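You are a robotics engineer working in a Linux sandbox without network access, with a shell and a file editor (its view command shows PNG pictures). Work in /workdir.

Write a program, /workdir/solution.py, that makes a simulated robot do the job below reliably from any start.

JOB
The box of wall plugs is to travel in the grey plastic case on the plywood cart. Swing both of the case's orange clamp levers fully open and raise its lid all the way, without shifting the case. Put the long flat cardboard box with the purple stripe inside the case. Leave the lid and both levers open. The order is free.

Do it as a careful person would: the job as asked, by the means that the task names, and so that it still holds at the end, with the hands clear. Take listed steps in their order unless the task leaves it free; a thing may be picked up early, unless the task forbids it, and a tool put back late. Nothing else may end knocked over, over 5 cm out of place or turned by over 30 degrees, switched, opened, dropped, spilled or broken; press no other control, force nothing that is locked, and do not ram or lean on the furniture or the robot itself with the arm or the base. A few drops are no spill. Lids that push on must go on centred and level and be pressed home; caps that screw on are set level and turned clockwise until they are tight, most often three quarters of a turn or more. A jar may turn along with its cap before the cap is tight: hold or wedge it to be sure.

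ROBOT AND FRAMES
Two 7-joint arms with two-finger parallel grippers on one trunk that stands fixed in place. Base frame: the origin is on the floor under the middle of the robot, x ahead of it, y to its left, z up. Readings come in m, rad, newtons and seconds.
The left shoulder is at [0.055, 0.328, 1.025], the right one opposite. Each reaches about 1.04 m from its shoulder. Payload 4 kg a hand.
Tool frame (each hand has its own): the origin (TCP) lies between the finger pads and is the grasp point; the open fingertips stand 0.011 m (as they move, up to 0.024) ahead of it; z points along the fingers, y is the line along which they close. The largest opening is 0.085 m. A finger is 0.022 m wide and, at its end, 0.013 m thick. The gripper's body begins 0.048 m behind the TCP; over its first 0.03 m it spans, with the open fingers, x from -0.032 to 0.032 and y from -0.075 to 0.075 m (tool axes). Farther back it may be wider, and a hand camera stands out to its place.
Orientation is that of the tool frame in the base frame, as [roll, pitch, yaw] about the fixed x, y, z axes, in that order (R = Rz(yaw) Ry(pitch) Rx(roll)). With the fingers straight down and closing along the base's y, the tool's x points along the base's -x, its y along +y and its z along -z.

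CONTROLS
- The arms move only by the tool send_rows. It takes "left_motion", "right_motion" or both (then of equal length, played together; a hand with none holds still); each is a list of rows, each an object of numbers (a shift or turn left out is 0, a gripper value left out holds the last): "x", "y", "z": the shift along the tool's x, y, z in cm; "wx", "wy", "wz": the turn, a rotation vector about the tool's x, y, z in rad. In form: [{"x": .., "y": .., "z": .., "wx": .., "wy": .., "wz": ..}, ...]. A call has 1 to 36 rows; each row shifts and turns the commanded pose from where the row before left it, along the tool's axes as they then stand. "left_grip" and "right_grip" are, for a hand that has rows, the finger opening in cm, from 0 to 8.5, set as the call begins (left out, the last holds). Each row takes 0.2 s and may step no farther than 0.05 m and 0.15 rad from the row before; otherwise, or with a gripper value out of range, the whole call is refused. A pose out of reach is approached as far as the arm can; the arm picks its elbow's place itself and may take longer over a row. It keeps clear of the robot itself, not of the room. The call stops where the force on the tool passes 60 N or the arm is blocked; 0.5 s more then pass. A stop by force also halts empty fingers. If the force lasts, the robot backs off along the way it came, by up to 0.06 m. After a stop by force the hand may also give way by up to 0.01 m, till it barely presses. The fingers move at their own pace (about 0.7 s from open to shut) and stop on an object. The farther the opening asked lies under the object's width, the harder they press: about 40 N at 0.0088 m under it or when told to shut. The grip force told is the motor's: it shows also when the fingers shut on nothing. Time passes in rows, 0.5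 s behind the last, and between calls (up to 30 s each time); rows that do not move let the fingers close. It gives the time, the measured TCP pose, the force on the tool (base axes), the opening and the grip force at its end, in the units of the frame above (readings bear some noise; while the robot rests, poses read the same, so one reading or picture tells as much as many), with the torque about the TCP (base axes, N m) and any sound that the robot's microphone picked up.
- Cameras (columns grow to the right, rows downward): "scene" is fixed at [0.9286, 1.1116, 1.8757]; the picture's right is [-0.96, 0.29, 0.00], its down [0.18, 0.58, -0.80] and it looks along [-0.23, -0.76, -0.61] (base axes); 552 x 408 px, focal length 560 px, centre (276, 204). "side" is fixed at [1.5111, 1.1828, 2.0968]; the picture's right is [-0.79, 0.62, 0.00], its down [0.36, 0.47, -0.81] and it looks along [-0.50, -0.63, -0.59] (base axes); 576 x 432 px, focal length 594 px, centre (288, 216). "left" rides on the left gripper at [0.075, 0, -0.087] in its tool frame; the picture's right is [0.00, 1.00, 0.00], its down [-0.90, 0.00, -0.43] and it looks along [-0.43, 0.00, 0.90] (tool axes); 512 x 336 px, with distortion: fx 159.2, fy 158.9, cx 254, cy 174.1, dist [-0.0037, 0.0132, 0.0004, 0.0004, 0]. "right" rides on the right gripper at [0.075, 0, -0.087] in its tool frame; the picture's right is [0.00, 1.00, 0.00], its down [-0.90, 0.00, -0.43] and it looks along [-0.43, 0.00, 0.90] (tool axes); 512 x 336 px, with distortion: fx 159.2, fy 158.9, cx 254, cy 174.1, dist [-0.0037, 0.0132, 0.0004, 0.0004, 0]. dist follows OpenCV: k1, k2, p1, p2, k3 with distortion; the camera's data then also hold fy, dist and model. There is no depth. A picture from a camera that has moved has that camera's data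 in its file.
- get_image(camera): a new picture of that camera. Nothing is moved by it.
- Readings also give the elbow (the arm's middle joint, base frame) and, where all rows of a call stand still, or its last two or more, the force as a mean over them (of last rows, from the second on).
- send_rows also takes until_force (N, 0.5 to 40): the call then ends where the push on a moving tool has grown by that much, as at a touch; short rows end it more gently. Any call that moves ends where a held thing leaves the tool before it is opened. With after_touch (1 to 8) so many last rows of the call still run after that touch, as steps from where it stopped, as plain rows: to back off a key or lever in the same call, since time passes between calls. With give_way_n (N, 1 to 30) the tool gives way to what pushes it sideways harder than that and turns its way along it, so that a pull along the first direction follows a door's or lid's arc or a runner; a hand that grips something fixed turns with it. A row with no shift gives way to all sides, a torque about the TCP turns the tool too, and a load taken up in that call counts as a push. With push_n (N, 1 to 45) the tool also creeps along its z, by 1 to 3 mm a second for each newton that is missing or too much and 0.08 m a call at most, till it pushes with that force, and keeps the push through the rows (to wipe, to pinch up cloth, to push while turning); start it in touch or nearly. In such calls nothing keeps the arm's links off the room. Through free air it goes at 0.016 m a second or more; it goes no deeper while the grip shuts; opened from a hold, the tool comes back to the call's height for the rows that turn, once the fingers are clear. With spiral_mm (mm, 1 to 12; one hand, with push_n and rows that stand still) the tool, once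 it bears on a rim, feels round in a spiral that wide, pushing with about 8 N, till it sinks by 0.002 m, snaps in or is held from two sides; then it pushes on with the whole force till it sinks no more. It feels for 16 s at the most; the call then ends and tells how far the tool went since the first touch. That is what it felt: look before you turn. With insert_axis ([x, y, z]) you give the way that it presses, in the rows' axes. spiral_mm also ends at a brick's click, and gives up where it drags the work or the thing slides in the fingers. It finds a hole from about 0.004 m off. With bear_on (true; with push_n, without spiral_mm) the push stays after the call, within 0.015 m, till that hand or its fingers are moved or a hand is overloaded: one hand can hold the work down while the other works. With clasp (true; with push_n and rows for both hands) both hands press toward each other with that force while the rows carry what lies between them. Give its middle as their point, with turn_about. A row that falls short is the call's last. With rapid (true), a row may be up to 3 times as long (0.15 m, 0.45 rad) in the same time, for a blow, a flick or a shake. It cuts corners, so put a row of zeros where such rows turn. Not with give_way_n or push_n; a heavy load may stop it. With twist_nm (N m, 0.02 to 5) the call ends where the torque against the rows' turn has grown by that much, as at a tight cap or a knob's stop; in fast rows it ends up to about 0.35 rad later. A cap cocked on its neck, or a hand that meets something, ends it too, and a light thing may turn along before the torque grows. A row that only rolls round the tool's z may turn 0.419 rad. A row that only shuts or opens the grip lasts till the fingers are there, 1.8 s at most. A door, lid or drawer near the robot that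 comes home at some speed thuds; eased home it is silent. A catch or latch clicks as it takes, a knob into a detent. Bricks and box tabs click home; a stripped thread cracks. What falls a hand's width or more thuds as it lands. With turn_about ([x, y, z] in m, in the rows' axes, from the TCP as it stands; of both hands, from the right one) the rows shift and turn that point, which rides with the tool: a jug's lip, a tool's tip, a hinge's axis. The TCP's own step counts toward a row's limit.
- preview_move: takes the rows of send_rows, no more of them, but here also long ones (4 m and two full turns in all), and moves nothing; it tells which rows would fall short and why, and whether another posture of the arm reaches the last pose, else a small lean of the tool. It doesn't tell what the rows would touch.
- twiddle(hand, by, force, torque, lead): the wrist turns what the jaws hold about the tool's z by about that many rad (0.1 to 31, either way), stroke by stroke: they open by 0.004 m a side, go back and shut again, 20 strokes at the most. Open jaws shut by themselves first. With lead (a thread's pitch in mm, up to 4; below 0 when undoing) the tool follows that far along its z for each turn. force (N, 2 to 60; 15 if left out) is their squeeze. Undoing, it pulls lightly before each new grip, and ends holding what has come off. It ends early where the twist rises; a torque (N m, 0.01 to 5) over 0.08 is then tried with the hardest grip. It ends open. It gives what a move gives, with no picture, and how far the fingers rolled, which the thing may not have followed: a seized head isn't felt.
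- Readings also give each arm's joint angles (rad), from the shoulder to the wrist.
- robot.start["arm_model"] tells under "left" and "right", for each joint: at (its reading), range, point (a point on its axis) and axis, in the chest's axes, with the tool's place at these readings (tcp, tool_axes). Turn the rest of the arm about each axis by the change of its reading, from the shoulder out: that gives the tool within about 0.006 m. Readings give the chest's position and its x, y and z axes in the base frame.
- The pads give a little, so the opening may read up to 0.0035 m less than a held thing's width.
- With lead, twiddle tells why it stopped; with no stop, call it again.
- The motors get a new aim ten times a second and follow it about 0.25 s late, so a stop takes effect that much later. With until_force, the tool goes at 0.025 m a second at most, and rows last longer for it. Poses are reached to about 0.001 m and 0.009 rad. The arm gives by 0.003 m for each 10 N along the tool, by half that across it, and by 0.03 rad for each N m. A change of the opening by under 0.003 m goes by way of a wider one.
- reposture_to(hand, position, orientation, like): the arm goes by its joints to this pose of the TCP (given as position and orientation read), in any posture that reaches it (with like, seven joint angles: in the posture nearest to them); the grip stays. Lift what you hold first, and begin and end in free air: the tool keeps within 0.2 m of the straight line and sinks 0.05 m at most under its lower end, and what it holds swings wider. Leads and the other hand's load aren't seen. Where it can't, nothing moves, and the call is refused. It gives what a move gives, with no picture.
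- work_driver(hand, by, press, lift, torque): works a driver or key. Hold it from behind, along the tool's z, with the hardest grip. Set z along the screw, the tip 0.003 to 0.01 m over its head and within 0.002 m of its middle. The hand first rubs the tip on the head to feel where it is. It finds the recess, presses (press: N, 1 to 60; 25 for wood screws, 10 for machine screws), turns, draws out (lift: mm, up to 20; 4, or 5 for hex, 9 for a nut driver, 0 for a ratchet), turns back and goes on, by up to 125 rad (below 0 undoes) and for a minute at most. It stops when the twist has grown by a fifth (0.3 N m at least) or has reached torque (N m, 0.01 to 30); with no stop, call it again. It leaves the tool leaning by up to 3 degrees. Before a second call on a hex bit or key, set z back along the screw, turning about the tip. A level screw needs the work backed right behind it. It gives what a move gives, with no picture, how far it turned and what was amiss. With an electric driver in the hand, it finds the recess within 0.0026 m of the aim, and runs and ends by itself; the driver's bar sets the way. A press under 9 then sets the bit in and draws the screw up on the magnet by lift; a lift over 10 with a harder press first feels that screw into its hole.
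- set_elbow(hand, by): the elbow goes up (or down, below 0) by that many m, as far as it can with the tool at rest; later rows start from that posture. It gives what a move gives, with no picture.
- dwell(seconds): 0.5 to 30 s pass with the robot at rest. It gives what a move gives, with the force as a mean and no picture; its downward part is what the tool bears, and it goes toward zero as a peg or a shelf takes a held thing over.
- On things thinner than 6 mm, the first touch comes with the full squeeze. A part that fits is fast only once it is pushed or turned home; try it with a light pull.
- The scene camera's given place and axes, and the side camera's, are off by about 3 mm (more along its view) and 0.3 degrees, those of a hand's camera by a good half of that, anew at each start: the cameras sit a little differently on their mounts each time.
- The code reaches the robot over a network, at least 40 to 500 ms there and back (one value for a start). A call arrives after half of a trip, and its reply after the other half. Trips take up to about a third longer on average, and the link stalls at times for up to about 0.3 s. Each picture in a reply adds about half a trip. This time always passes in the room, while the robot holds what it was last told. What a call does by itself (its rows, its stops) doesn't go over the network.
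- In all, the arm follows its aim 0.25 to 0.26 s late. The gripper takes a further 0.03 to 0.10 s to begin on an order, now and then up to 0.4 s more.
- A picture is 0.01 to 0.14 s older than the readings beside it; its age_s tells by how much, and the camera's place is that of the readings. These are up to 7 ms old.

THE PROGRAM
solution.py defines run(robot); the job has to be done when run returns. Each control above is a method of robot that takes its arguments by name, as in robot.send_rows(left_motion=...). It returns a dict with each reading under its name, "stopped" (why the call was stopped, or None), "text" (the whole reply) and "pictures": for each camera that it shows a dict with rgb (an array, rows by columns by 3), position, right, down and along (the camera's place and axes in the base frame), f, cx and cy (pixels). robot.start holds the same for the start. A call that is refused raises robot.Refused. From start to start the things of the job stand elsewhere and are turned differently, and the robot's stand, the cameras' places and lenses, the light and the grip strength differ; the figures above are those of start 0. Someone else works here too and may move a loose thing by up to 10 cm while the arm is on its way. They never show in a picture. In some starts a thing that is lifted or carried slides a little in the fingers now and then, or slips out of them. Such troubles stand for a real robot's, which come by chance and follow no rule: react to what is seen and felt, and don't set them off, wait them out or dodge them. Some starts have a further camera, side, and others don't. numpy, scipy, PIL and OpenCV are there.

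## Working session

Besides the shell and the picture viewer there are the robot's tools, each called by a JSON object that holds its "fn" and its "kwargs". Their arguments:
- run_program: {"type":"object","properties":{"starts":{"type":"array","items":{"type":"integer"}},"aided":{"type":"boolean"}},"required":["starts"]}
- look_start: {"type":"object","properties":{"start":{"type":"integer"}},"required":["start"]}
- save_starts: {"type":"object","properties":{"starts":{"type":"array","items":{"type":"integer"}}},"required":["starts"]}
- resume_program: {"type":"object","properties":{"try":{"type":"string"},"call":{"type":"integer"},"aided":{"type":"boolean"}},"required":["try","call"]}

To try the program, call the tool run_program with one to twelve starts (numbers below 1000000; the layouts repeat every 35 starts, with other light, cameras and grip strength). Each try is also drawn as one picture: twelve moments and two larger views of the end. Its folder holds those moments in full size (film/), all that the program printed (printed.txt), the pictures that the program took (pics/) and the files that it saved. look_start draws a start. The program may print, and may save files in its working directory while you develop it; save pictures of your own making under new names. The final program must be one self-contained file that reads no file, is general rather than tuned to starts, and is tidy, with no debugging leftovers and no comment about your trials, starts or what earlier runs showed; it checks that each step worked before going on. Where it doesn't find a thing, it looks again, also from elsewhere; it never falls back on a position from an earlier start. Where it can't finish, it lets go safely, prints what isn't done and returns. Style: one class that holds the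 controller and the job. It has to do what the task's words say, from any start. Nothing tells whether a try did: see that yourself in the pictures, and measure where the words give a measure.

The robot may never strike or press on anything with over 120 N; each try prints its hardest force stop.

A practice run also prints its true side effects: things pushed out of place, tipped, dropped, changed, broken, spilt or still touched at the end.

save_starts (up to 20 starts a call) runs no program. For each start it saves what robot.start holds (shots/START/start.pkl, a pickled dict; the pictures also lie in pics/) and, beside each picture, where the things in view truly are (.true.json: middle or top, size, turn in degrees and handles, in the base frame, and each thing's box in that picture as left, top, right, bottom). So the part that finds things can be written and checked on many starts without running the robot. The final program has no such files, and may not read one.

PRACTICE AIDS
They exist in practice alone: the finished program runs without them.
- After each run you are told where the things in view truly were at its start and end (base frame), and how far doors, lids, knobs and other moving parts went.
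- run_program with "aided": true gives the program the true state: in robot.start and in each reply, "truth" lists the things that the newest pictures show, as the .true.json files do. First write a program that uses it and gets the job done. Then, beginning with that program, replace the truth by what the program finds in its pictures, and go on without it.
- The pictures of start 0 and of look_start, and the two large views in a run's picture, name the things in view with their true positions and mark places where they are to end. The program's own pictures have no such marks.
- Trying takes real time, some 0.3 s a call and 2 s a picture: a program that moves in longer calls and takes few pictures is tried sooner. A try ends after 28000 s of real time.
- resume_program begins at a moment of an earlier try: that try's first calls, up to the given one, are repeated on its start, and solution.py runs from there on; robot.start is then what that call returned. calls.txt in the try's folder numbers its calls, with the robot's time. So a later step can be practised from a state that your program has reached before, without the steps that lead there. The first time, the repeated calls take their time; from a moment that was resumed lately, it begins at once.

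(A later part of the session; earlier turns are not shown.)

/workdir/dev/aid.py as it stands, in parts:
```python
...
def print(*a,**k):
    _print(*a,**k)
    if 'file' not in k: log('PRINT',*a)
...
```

{"fn": "run_program", "kwargs": {"starts": [125,126,127,128,129,130,131,132,133,134,135,136]}}

```text
start 125: the program ran to its end; ended at 264 s after 91 calls; force stops 0; side effects: none; picture: runs/039_start125/film.png
truly, at the start (base frame, m): wiring case first catch middle [0.747, -0.009, 0.959], turned to 0.0 degrees (shut 0.0, open 80.0); wiring case second catch middle [0.604, -0.171, 0.959], turned to 0.0 degrees (shut 0.0, open 80.0); wiring case lid middle [0.779, -0.18, 0.978], turned to -0.0 degrees (shut 0.0, open 105.0); wall plug box middle [0.931, 0.337, 1.026], turned 175.0 degrees; cover cap bag middle [0.595, 0.309, 0.974]; hinge pack middle [0.581, 0.302, 0.921], turned -139.0 degrees; fittings carton middle [0.626, 0.251, 0.929], turned -139.0 degrees; lid middle [0.73, 0.246, 1.08], turned -135.0 degrees; shelf pin bag middle [0.613, 0.153, 0.901]; hand wipe tub middle [0.73, 0.246, 0.982], turned -135.0 degrees; spirit level middle [0.647, 0.583, 0.914], turned -132.0 degrees
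truly, at the end (base frame, m): wiring case first catch middle [0.729, 0.007, 0.939], turned to 80.0 degrees (shut 0.0, open 80.0); wiring case second catch middle [0.586, -0.156, 0.939], turned to 80.0 degrees (shut 0.0, open 80.0); wiring case lid middle [0.906, -0.292, 1.106], turned to 105.0 degrees (shut 0.0, open 105.0); wall plug box middle [0.851, -0.126, 0.906], turned 150.0 degrees; wiring case top [0.779, -0.181, 0.885], turned -131.0 degrees
truly, parts that move: wiring case first catch turns from 0 (shut) to 80 (open) degrees: 0 at the start, 0 to 80 on the way, 80 at the end; wiring case second catch turns from 0 (shut) to 80 (open) degrees: 0 at the start, 0 to 80 on the way, 80 at the end; wiring case lid turns from 0 (shut) to 105 (open) degrees: -0 at the start, -0 to 105 on the way, 105 at the end; drill driver chuck turns from 0 (shut) to 360 (open) degrees: -0 at the start, -0 to -0 on the way, -0 at the end; cart front first drawer slides from 0 (shut) to 400 (open) mm: 0 at the start, 0 to 0 on the way, 0 at the end; sander switch slides from 0 (shut) to 14 (open) mm: 0 at the start, 0 to 0 on the way, 0 at the end; sander battery release key turns from 0 (shut) to 12 (open) degrees: -0 at the start, -0 to -0 on the way, -0 at the end
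The box is in the case; the lid and both levers are open.

start 126: the program ran to its end; ended at 301 s after 90 calls; force stops 0; side effects: none; picture: runs/039_start126/film.png
truly, at the start (base frame, m): wiring case first catch middle [0.614, -0.162, 0.959], turned to 0.0 degrees (shut 0.0, open 80.0); wiring case second catch middle [0.765, -0.316, 0.959], turned to 0.0 degrees (shut 0.0, open 80.0); wiring case lid middle [0.788, -0.143, 0.978], turned to -0.0 degrees (shut 0.0, open 105.0); wall plug box middle [0.931, 0.337, 1.026], turned 175.0 degrees; cover cap bag middle [0.595, 0.309, 0.974]; hinge pack middle [0.581, 0.302, 0.921], turned -139.0 degrees; fittings carton middle [0.626, 0.251, 0.929], turned -139.0 degrees; lid middle [0.73, 0.246, 1.08], turned -135.0 degrees; shelf pin bag middle [0.613, 0.153, 0.901]; hand wipe tub middle [0.73, 0.246, 0.982], turned -135.0 degrees; spirit level middle [0.647, 0.583, 0.914], turned -132.0 degrees
truly, at the end (base frame, m): wiring case first catch middle [0.597, -0.178, 0.939], turned to 80.0 degrees (shut 0.0, open 80.0); wiring case second catch middle [0.749, -0.332, 0.939], turned to 80.0 degrees (shut 0.0, open 80.0); wiring case lid middle [0.909, -0.024, 1.106], turned to 105.0 degrees (shut 0.0, open 105.0); wall plug box middle [0.755, -0.079, 0.906], turned -165.0 degrees; wiring case top [0.788, -0.142, 0.885], turned -46.0 degrees
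truly, parts that move: wiring case first catch turns from 0 (shut) to 80 (open) degrees: 0 at the start, 0 to 80 on the way, 80 at the end; wiring case second catch turns from 0 (shut) to 80 (open) degrees: 0 at the start, 0 to 80 on the way, 80 at the end; wiring case lid turns from 0 (shut) to 105 (open) degrees: -0 at the start, -0 to 105 on the way, 105 at the end; sander switch slides from 0 (shut) to 14 (open) mm: 0 at the start, 0 to 0 on the way, 0 at the end; drill driver chuck turns from 0 (shut) to 360 (open) degrees: -0 at the start, -0 to -0 on the way, -0 at the end
The box is in the case; the lid and both levers are open.

start 127: the program ran to its end; ended at 307 s after 103 calls; force stops 0; side effects: none; picture: runs/039_start127/film.png
truly, at the start (base frame, m): wiring case first catch middle [0.819, -0.185, 0.959], turned to 0.0 degrees (shut 0.0, open 80.0); wiring case second catch middle [0.966, -0.027, 0.959], turned to 0.0 degrees (shut 0.0, open 80.0); wiring case lid middle [0.792, -0.013, 0.978], turned to -0.0 degrees (shut 0.0, open 105.0); wall plug box middle [0.86, 0.407, 1.026], turned 175.0 degrees; cover cap bag middle [0.524, 0.38, 0.974]; hinge pack middle [0.511, 0.373, 0.921], turned -139.0 degrees; fittings carton middle [0.555, 0.322, 0.929], turned -139.0 degrees; lid middle [0.659, 0.317, 1.08], turned -135.0 degrees; shelf pin bag middle [0.543, 0.224, 0.901]; hand wipe tub middle [0.659, 0.317, 0.982], turned -135.0 degrees; spirit level middle [0.576, 0.654, 0.914], turned -132.0 degrees; wall plug middle [0.672, 0.544, 0.885], turned -85.0 degrees
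truly, at the end (base frame, m): wiring case first catch middle [0.836, -0.201, 0.939], turned to 80.0 degrees (shut 0.0, open 80.0); wiring case second catch middle [0.983, -0.043, 0.939], turned to 79.9 degrees (shut 0.0, open 80.0); wiring case lid middle [0.668, 0.102, 1.106], turned to 105.0 degrees (shut 0.0, open 105.0); wall plug box middle [0.744, 0.028, 0.906], turned 64.0 degrees; wiring case top [0.791, -0.012, 0.885], turned 47.0 degrees
truly, parts that move: wiring case first catch turns from 0 (shut) to 80 (open) degrees: 0 at the start, 0 to 80 on the way, 80 at the end; wiring case second catch turns from 0 (shut) to 80 (open) degrees: 0 at the start, 0 to 79.9 on the way, 79.9 at the end; wiring case lid turns from 0 (shut) to 105 (open) degrees: -0 at the start, -0 to 105 on the way, 105 at the end; sander switch slides from 0 (shut) to 14 (open) mm: 0 at the start, 0 to 0 on the way, 0 at the end; sander battery release key turns from 0 (shut) to 12 (open) degrees: -0 at the start, -0 to -0 on the way, -0 at the end; drill driver chuck turns from 0 (shut) to 360 (open) degrees: -0 at the start, -0 to -0 on the way, -0 at the end; drill driver trigger slides from 0 (shut) to 8 (open) mm: -0 at the start, -0 to -0 on the way, -0 at the end
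The box is in the case; the lid and both levers are open.

start 128: the program ran to its end; ended at 331 s after 102 calls; force stops 0; side effects: none; picture: runs/039_start128/film.png
truly, at the start (base frame, m): wiring case first catch middle [0.687, -0.264, 0.959], turned to 0.0 degrees (shut 0.0, open 80.0); wiring case second catch middle [0.843, -0.414, 0.959], turned to 0.0 degrees (shut 0.0, open 80.0); wiring case lid middle [0.86, -0.24, 0.978], turned to -0.0 degrees (shut 0.0, open 105.0); wall plug box middle [0.931, 0.407, 1.026], turned 175.0 degrees; cover cap bag middle [0.595, 0.38, 0.974]; hinge pack middle [0.581, 0.373, 0.921], turned -139.0 degrees; fittings carton middle [0.626, 0.322, 0.929], turned -139.0 degrees; shelf pin bag middle [0.613, 0.224, 0.901]; lid middle [0.73, 0.317, 1.08], turned -135.0 degrees; hand wipe tub middle [0.73, 0.317, 0.982], turned -135.0 degrees
truly, at the end (base frame, m): wiring case first catch middle [0.671, -0.281, 0.939], turned to 80.0 degrees (shut 0.0, open 80.0); wiring case second catch middle [0.826, -0.431, 0.939], turned to 79.9 degrees (shut 0.0, open 80.0); wiring case lid middle [0.977, -0.119, 1.106], turned to 105.0 degrees (shut 0.0, open 105.0); wall plug box middle [0.824, -0.181, 0.906], turned 18.0 degrees; wiring case top [0.861, -0.24, 0.885], turned -44.0 degrees
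truly, parts that move: wiring case first catch turns from 0 (shut) to 80 (open) degrees: 0 at the start, 0 to 80 on the way, 80 at the end; wiring case second catch turns from 0 (shut) to 80 (open) degrees: 0 at the start, 0 to 79.9 on the way, 79.9 at the end; wiring case lid turns from 0 (shut) to 105 (open) degrees: -0 at the start, -0 to 105 on the way, 105 at the end; sander switch slides from 0 (shut) to 14 (open) mm: 0 at the start, 0 to 0 on the way, 0 at the end; drill driver chuck turns from 0 (shut) to 360 (open) degrees: -0 at the start, -0 to -0 on the way, -0 at the end; sander battery release key turns from 0 (shut) to 12 (open) degrees: -0 at the start, -0 to -0 on the way, -0 at the end
The box is in the case; the lid and both levers are open.

start 129: the program ran to its end; ended at 281 s after 89 calls; force stops 0; side effects: none; picture: runs/039_start129/film.png
truly, at the start (base frame, m): wiring case first catch middle [0.766, 0.132, 0.959], turned to 0.0 degrees (shut 0.0, open 80.0); wiring case second catch middle [0.611, -0.019, 0.959], turned to 0.0 degrees (shut 0.0, open 80.0); wiring case lid middle [0.784, -0.042, 0.978], turned to -0.0 degrees (shut 0.0, open 105.0); wall plug box middle [0.86, 0.407, 1.026], turned 175.0 degrees; cover cap bag middle [0.524, 0.38, 0.974]; hinge pack middle [0.511, 0.373, 0.921], turned -139.0 degrees; fittings carton middle [0.555, 0.322, 0.929], turned -139.0 degrees; lid middle [0.659, 0.317, 1.08], turned -135.0 degrees; shelf pin bag middle [0.543, 0.224, 0.901]; hand wipe tub middle [0.659, 0.317, 0.982], turned -135.0 degrees; spirit level middle [0.576, 0.654, 0.914], turned -132.0 degrees; wall plug middle [0.672, 0.544, 0.885], turned -85.0 degrees
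truly, at the end (base frame, m): wiring case first catch middle [0.75, 0.149, 0.939], turned to 79.9 degrees (shut 0.0, open 80.0); wiring case second catch middle [0.595, -0.002, 0.939], turned to 80.0 degrees (shut 0.0, open 80.0); wiring case lid middle [0.902, -0.163, 1.106], turned to 105.0 degrees (shut 0.0, open 105.0); wall plug box middle [0.864, 0.009, 0.906], turned 150.0 degrees; wiring case top [0.785, -0.042, 0.885], turned -136.0 degrees
truly, parts that move: wiring case first catch turns from 0 (shut) to 80 (open) degrees: 0 at the start, 0 to 79.9 on the way, 79.9 at the end; wiring case second catch turns from 0 (shut) to 80 (open) degrees: 0 at the start, 0 to 80 on the way, 80 at the end; wiring case lid turns from 0 (shut) to 105 (open) degrees: -0 at the start, -0 to 105 on the way, 105 at the end; sander switch slides from 0 (shut) to 14 (open) mm: 0 at the start, 0 to 0 on the way, 0 at the end; cart front first drawer slides from 0 (shut) to 400 (open) mm: 0 at the start, 0 to 0 on the way, 0 at the end; drill driver chuck turns from 0 (shut) to 360 (open) degrees: -0 at the start, -0 to -0 on the way, -0 at the end; sander battery release key turns from 0 (shut) to 12 (open) degrees: -0 at the start, -0 to -0 on the way, -0 at the end
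The box is in the case; the lid and both levers are open.

start 130: the program ran to its end; ended at 296 s after 103 calls; force stops 0; side effects: none; picture: runs/039_start130/film.png
truly, at the start (base frame, m): wiring case first catch middle [0.817, -0.297, 0.959], turned to 0.0 degrees (shut 0.0, open 80.0); wiring case second catch middle [0.968, -0.142, 0.959], turned to 0.0 degrees (shut 0.0, open 80.0); wiring case lid middle [0.794, -0.124, 0.978], turned to -0.0 degrees (shut 0.0, open 105.0); wall plug box middle [0.896, 0.372, 1.026], turned 175.0 degrees; cover cap bag middle [0.559, 0.345, 0.974]; hinge pack middle [0.546, 0.338, 0.921], turned -139.0 degrees; fittings carton middle [0.59, 0.286, 0.929], turned -139.0 degrees; lid middle [0.694, 0.281, 1.08], turned -135.0 degrees; shelf pin bag middle [0.578, 0.189, 0.901]; hand wipe tub middle [0.694, 0.281, 0.982], turned -135.0 degrees; wiring case middle [0.793, -0.123, 0.922], turned 46.0 degrees; spirit level middle [0.612, 0.619, 0.914], turned -132.0 degrees; wall plug middle [0.707, 0.509, 0.885], turned -85.0 degrees
truly, at the end (base frame, m): wiring case first catch middle [0.834, -0.313, 0.939], turned to 80.0 degrees (shut 0.0, open 80.0); wiring case second catch middle [0.985, -0.158, 0.939], turned to 79.9 degrees (shut 0.0, open 80.0); wiring case lid middle [0.673, -0.006, 1.106], turned to 105.0 degrees (shut 0.0, open 105.0); wall plug box middle [0.751, -0.079, 0.906], turned 62.0 degrees; wiring case top [0.793, -0.123, 0.885], turned 46.0 degrees
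truly, parts that move: wiring case first catch turns from 0 (shut) to 80 (open) degrees: 0 at the start, 0 to 80 on the way, 80 at the end; wiring case second catch turns from 0 (shut) to 80 (open) degrees: 0 at the start, 0 to 79.9 on the way, 79.9 at the end; wiring case lid turns from 0 (shut) to 105 (open) degrees: -0 at the start, -0 to 105 on the way, 105 at the end; sander switch slides from 0 (shut) to 14 (open) mm: 0 at the start, 0 to 0 on the way, 0 at the end; sander battery release key turns from 0 (shut) to 12 (open) degrees: -0 at the start, -0 to -0 on the way, -0 at the end; drill driver chuck turns from 0 (shut) to 360 (open) degrees: -0 at the start, -0 to -0 on the way, -0 at the end; drill driver trigger slides from 0 (shut) to 8 (open) mm: -0 at the start, -0 to -0 on the way, -0 at the end
The box is in the case; the lid and both levers are open.

start 131: the program ran to its end; ended at 347 s after 112 calls; force stops 0; side effects: none; picture: runs/039_start131/film.png
truly, at the start (base frame, m): wiring case first catch middle [0.791, -0.276, 0.959], turned to 0.0 degrees (shut 0.0, open 80.0); wiring case second catch middle [0.956, -0.137, 0.959], turned to 0.0 degrees (shut 0.0, open 80.0); wiring case lid middle [0.785, -0.102, 0.978], turned to -0.0 degrees (shut 0.0, open 105.0); wall plug box middle [0.896, 0.372, 1.026], turned 175.0 degrees; cover cap bag middle [0.559, 0.345, 0.974]; hinge pack middle [0.546, 0.338, 0.921], turned -139.0 degrees; fittings carton middle [0.59, 0.286, 0.929], turned -139.0 degrees; lid middle [0.694, 0.281, 1.08], turned -135.0 degrees; shelf pin bag middle [0.578, 0.189, 0.901]; hand wipe tub middle [0.694, 0.281, 0.982], turned -135.0 degrees; spirit level middle [0.612, 0.619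, 0.914], turned -132.0 degrees; wall plug middle [0.707, 0.509, 0.885], turned -85.0 degrees
truly, at the end (base frame, m): wiring case first catch middle [0.806, -0.294, 0.939], turned to 80.0 degrees (shut 0.0, open 80.0); wiring case second catch middle [0.971, -0.155, 0.939], turned to 79.9 degrees (shut 0.0, open 80.0); wiring case lid middle [0.676, 0.027, 1.106], turned to 105.0 degrees (shut 0.0, open 105.0); wall plug box middle [0.744, -0.058, 0.906], turned 56.0 degrees; wiring case top [0.784, -0.101, 0.885], turned 40.0 degrees
truly, parts that move: wiring case first catch turns from 0 (shut) to 80 (open) degrees: 0 at the start, 0 to 80 on the way, 80 at the end; wiring case second catch turns from 0 (shut) to 80 (open) degrees: 0 at the start, 0 to 79.9 on the way, 79.9 at the end; wiring case lid turns from 0 (shut) to 105 (open) degrees: -0 at the start, -0 to 105 on the way, 105 at the end; sander switch slides from 0 (shut) to 14 (open) mm: 0 at the start, 0 to 0 on the way, 0 at the end; sander battery release key turns from 0 (shut) to 12 (open) degrees: -0 at the start, -0 to -0 on the way, -0 at the end; drill driver chuck turns from 0 (shut) to 360 (open) degrees: -0 at the start, -0 to -0 on the way, -0 at the end; drill driver trigger slides from 0 (shut) to 8 (open) mm: -0 at the start, -0 to -0 on the way, -0 at the end
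The box is in the case; the lid and both levers are open.

start 132: the program ran to its end; ended at 272 s after 91 calls; force stops 0; side effects: none; picture: runs/039_start132/film.png
truly, at the start (base frame, m): wiring case first catch middle [0.951, -0.208, 0.959], turned to 0.0 degrees (shut 0.0, open 80.0); wiring case second catch middle [0.808, -0.046, 0.959], turned to 0.0 degrees (shut 0.0, open 80.0); wiring case lid middle [0.777, -0.217, 0.978], turned to -0.0 degrees (shut 0.0, open 105.0); wall plug box middle [0.896, 0.372, 1.026], turned 175.0 degrees; cover cap bag middle [0.559, 0.345, 0.974]; hinge pack middle [0.546, 0.338, 0.921], turned -139.0 degrees; fittings carton middle [0.59, 0.286, 0.929], turned -139.0 degrees; lid middle [0.694, 0.281, 1.08], turned -135.0 degrees; shelf pin bag middle [0.578, 0.189, 0.901]; hand wipe tub middle [0.694, 0.281, 0.982], turned -135.0 degrees; wiring case middle [0.776, -0.218, 0.922], turned 131.0 degrees; spirit level middle [0.612, 0.619, 0.914], turned -132.0 degrees; wall plug middle [0.707, 0.509, 0.885], turned -85.0 degrees
truly, at the end (base frame, m): wiring case first catch middle [0.969, -0.192, 0.939], turned to 80.0 degrees (shut 0.0, open 80.0); wiring case second catch middle [0.826, -0.03, 0.939], turned to 80.0 degrees (shut 0.0, open 80.0); wiring case lid middle [0.65, -0.329, 1.106], turned to 105.0 degrees (shut 0.0, open 105.0); wall plug box middle [0.767, -0.29, 0.912], turned 129.0 degrees; wiring case top [0.776, -0.218, 0.885], turned 131.0 degrees
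truly, parts that move: wiring case first catch turns from 0 (shut) to 80 (open) degrees: 0 at the start, 0 to 80 on the way, 80 at the end; wiring case second catch turns from 0 (shut) to 80 (open) degrees: 0 at the start, 0 to 80 on the way, 80 at the end; wiring case lid turns from 0 (shut) to 105 (open) degrees: -0 at the start, -0 to 105 on the way, 105 at the end; sander switch slides from 0 (shut) to 14 (open) mm: 0 at the start, 0 to 0 on the way, 0 at the end; sander battery release key turns from 0 (shut) to 12 (open) degrees: -0 at the start, -0 to -0 on the way, -0 at the end; drill driver chuck turns from 0 (shut) to 360 (open) degrees: -0 at the start, -0 to -0 on the way, -0 at the end; drill driver trigger slides from 0 (shut) to 8 (open) mm: -0 at the start, -0 to -0 on the way, -0 at the end
The box is in the case; the lid and both levers are open.

start 133: the program ran to its end; ended at 304 s after 102 calls; force stops 0; side effects: none; picture: runs/039_start133/film.png
truly, at the start (base frame, m): wiring case first catch middle [0.799, -0.302, 0.959], turned to 0.0 degrees (shut 0.0, open 80.0); wiring case second catch middle [0.961, -0.16, 0.959], turned to 0.0 degrees (shut 0.0, open 80.0); wiring case lid middle [0.79, -0.128, 0.978], turned to -0.0 degrees (shut 0.0, open 105.0); wall plug box middle [0.896, 0.372, 1.026], turned 175.0 degrees; cover cap bag middle [0.559, 0.345, 0.974]; hinge pack middle [0.546, 0.338, 0.921], turned -139.0 degrees; fittings carton middle [0.59, 0.286, 0.929], turned -139.0 degrees; lid middle [0.694, 0.281, 1.08], turned -135.0 degrees; shelf pin bag middle [0.578, 0.189, 0.901]; hand wipe tub middle [0.694, 0.281, 0.982], turned -135.0 degrees; wiring case middle [0.789, -0.127, 0.922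], turned 41.0 degrees; spirit level middle [0.612, 0.619, 0.914], turned -132.0 degrees; wall plug middle [0.707, 0.509, 0.885], turned -85.0 degrees
truly, at the end (base frame, m): wiring case first catch middle [0.815, -0.32, 0.939], turned to 80.0 degrees (shut 0.0, open 80.0); wiring case second catch middle [0.977, -0.177, 0.939], turned to 79.9 degrees (shut 0.0, open 80.0); wiring case lid middle [0.678, -0.001, 1.106], turned to 105.0 degrees (shut 0.0, open 105.0); wall plug box middle [0.746, -0.077, 0.906], turned 58.0 degrees; wiring case top [0.789, -0.127, 0.885], turned 41.0 degrees
truly, parts that move: wiring case first catch turns from 0 (shut) to 80 (open) degrees: 0 at the start, 0 to 80 on the way, 80 at the end; wiring case second catch turns from 0 (shut) to 80 (open) degrees: 0 at the start, 0 to 79.9 on the way, 79.9 at the end; wiring case lid turns from 0 (shut) to 105 (open) degrees: -0 at the start, -0 to 105 on the way, 105 at the end; sander switch slides from 0 (shut) to 14 (open) mm: 0 at the start, 0 to 0 on the way, 0 at the end; sander battery release key turns from 0 (shut) to 12 (open) degrees: -0 at the start, -0 to -0 on the way, -0 at the end; drill driver chuck turns from 0 (shut) to 360 (open) degrees: -0 at the start, -0 to -0 on the way, -0 at the end
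The box is in the case; the lid and both levers are open.

start 134: the program ran to its end; ended at 282 s after 88 calls; force stops 0; side effects: none; picture: runs/039_start134/film.png
truly, at the start (base frame, m): wiring case first catch middle [0.559, -0.204, 0.959], turned to 0.0 degrees (shut 0.0, open 80.0); wiring case second catch middle [0.711, -0.357, 0.959], turned to 0.0 degrees (shut 0.0, open 80.0); wiring case lid middle [0.733, -0.184, 0.978], turned to -0.0 degrees (shut 0.0, open 105.0); wall plug box middle [0.896, 0.372, 1.026], turned 175.0 degrees; cover cap bag middle [0.559, 0.345, 0.974]; hinge pack middle [0.546, 0.338, 0.921], turned -139.0 degrees; fittings carton middle [0.59, 0.286, 0.929], turned -139.0 degrees; lid middle [0.694, 0.281, 1.08], turned -135.0 degrees; shelf pin bag middle [0.578, 0.189, 0.901]; hand wipe tub middle [0.694, 0.281, 0.982], turned -135.0 degrees; spirit level middle [0.612, 0.619, 0.914], turned -132.0 degrees
truly, at the end (base frame, m): wiring case first catch middle [0.543, -0.22, 0.939], turned to 80.0 degrees (shut 0.0, open 80.0); wiring case second catch middle [0.695, -0.374, 0.939], turned to 80.0 degrees (shut 0.0, open 80.0); wiring case lid middle [0.853, -0.065, 1.106], turned to 105.0 degrees (shut 0.0, open 105.0); wall plug box middle [0.7, -0.12, 0.906], turned -164.0 degrees; wiring case top [0.733, -0.183, 0.885], turned -45.0 degrees
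truly, parts that move: wiring case first catch turns from 0 (shut) to 80 (open) degrees: 0 at the start, 0 to 80 on the way, 80 at the end; wiring case second catch turns from 0 (shut) to 80 (open) degrees: 0 at the start, 0 to 80 on the way, 80 at the end; wiring case lid turns from 0 (shut) to 105 (open) degrees: -0 at the start, -0 to 105 on the way, 105 at the end; sander switch slides from 0 (shut) to 14 (open) mm: 0 at the start, 0 to 0 on the way, 0 at the end
The box is in the case; the lid and both levers are open.

start 135: the program ran to its end; ended at 248 s after 91 calls; force stops 0; side effects: none; picture: runs/039_start135/film.png
truly, at the start (base frame, m): wiring case first catch middle [0.872, -0.128, 0.959], turned to 0.0 degrees (shut 0.0, open 80.0); wiring case second catch middle [0.715, 0.02, 0.959], turned to 0.0 degrees (shut 0.0, open 80.0); wiring case lid middle [0.699, -0.154, 0.978], turned to -0.0 degrees (shut 0.0, open 105.0); wall plug box middle [0.896, 0.372, 1.026], turned 175.0 degrees; cover cap bag middle [0.559, 0.345, 0.974]; hinge pack middle [0.546, 0.338, 0.921], turned -139.0 degrees; fittings carton middle [0.59, 0.286, 0.929], turned -139.0 degrees; lid middle [0.694, 0.281, 1.08], turned -135.0 degrees; shelf pin bag middle [0.578, 0.189, 0.901]; hand wipe tub middle [0.694, 0.281, 0.982], turned -135.0 degrees; spirit level middle [0.612, 0.619, 0.914], turned -132.0 degrees; wiring case middle [0.699, -0.154, 0.922], turned 137.0 degrees; wall plug middle [0.707, 0.509, 0.885], turned -85.0 degrees
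truly, at the end (base frame, m): wiring case first catch middle [0.888, -0.111, 0.939], turned to 80.0 degrees (shut 0.0, open 80.0); wiring case second catch middle [0.731, 0.037, 0.939], turned to 80.0 degrees (shut 0.0, open 80.0); wiring case lid middle [0.583, -0.276, 1.106], turned to 105.0 degrees (shut 0.0, open 105.0); wall plug box middle [0.724, -0.24, 0.906], turned 146.0 degrees; wiring case top [0.699, -0.154, 0.885], turned 137.0 degrees
truly, parts that move: wiring case first catch turns from 0 (shut) to 80 (open) degrees: 0 at the start, 0 to 80 on the way, 80 at the end; wiring case second catch turns from 0 (shut) to 80 (open) degrees: 0 at the start, 0 to 80 on the way, 80 at the end; wiring case lid turns from 0 (shut) to 105 (open) degrees: -0 at the start, -0 to 105 on the way, 105 at the end; sander switch slides from 0 (shut) to 14 (open) mm: 0 at the start, 0 to 0 on the way, 0 at the end; drill driver chuck turns from 0 (shut) to 360 (open) degrees: -0 at the start, -0 to -0 on the way, -0 at the end; sander battery release key turns from 0 (shut) to 12 (open) degrees: -0 at the start, -0 to -0 on the way, -0 at the end; drill driver trigger slides from 0 (shut) to 8 (open) mm: -0 at the start, -0 to -0 on the way, -0 at the end
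The box is in the case; the lid and both levers are open.

start 136: the program ran to its end; ended at 331 s after 98 calls; force stops 0; side effects: none; picture: runs/039_start136/film.png
truly, at the start (base frame, m): wiring case first catch middle [0.674, -0.228, 0.959], turned to 0.0 degrees (shut 0.0, open 80.0); wiring case second catch middle [0.824, -0.384, 0.959], turned to 0.0 degrees (shut 0.0, open 80.0); wiring case lid middle [0.848, -0.211, 0.978], turned to -0.0 degrees (shut 0.0, open 105.0); wall plug box middle [0.931, 0.407, 1.026], turned 175.0 degrees; cover cap bag middle [0.595, 0.38, 0.974]; hinge pack middle [0.581, 0.373, 0.921], turned -139.0 degrees; fittings carton middle [0.626, 0.322, 0.929], turned -139.0 degrees; shelf pin bag middle [0.613, 0.224, 0.901]; lid middle [0.73, 0.317, 1.08], turned -135.0 degrees; hand wipe tub middle [0.73, 0.317, 0.982], turned -135.0 degrees; wiring case middle [0.849, -0.211, 0.922], turned -46.0 degrees
truly, at the end (base frame, m): wiring case first catch middle [0.657, -0.245, 0.939], turned to 80.0 degrees (shut 0.0, open 80.0); wiring case second catch middle [0.807, -0.401, 0.939], turned to 80.0 degrees (shut 0.0, open 80.0); wiring case lid middle [0.97, -0.094, 1.106], turned to 105.0 degrees (shut 0.0, open 105.0); wall plug box middle [0.822, -0.149, 0.906], turned 16.0 degrees; wiring case top [0.849, -0.211, 0.885], turned -46.0 degrees
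truly, parts that move: wiring case first catch turns from 0 (shut) to 80 (open) degrees: 0 at the start, 0 to 80 on the way, 80 at the end; wiring case second catch turns from 0 (shut) to 80 (open) degrees: 0 at the start, 0 to 80 on the way, 80 at the end; wiring case lid turns from 0 (shut) to 105 (open) degrees: -0 at the start, -0 to 105 on the way, 105 at the end; sander switch slides from 0 (shut) to 14 (open) mm: 0 at the start, 0 to 0 on the way, 0 at the end; drill driver chuck turns from 0 (shut) to 360 (open) degrees: -0 at the start, -0 to -0 on the way, -0 at the end
The box is in the case; the lid and both levers are open.
```

```bash
cd /workdir && ls runs/039_start132/pics | tail -8 && python3 - <<'E'
from PIL import Image
import glob
fs=sorted(glob.glob('runs/039_start132/pics/*_left.png')+glob.glob('runs/039_start132/pics/*_right.png'))
print(fs)
ims=[Image.open(f) for f in fs]
import numpy as np
sel=[fs[-6],fs[-2],fs[-1]]
W=Image.new('RGB',(1024+512,672))
W.paste(Image.open(sel[2]).resize((1024,672),Image.LANCZOS),(0,0))
W.paste(Image.open(sel[0]),(1024,0)); W.paste(Image.open(sel[1]),(1024,336))
W.save('dev/v132.png')
E
```

```text
100_left.json
100_left.png
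103_left.json
103_left.png
111_left.json
111_left.png
114_scene.json
114_scene.png
['runs/039_start132/pics/000_left.png', 'runs/039_start132/pics/000_right.png', 'runs/039_start132/pics/011_right.png', 'runs/039_start132/pics/015_right.png', 'runs/039_start132/pics/020_right.png', 'runs/039_start132/pics/029_right.png', 'runs/039_start132/pics/034_right.png', 'runs/039_start132/pics/044_right.png', 'runs/039_start132/pics/053_right.png', 'runs/039_start132/pics/058_right.png', 'runs/039_start132/pics/070_left.png', 'runs/039_start132/pics/080_left.png', 'runs/039_start132/pics/086_left.png', 'runs/039_start132/pics/089_left.png', 'runs/039_start132/pics/094_left.png', 'runs/039_start132/pics/098_left.png', 'runs/039_start132/pics/100_left.png', 'runs/039_start132/pics/103_left.png', 'runs/039_start132/pics/111_left.png']
```

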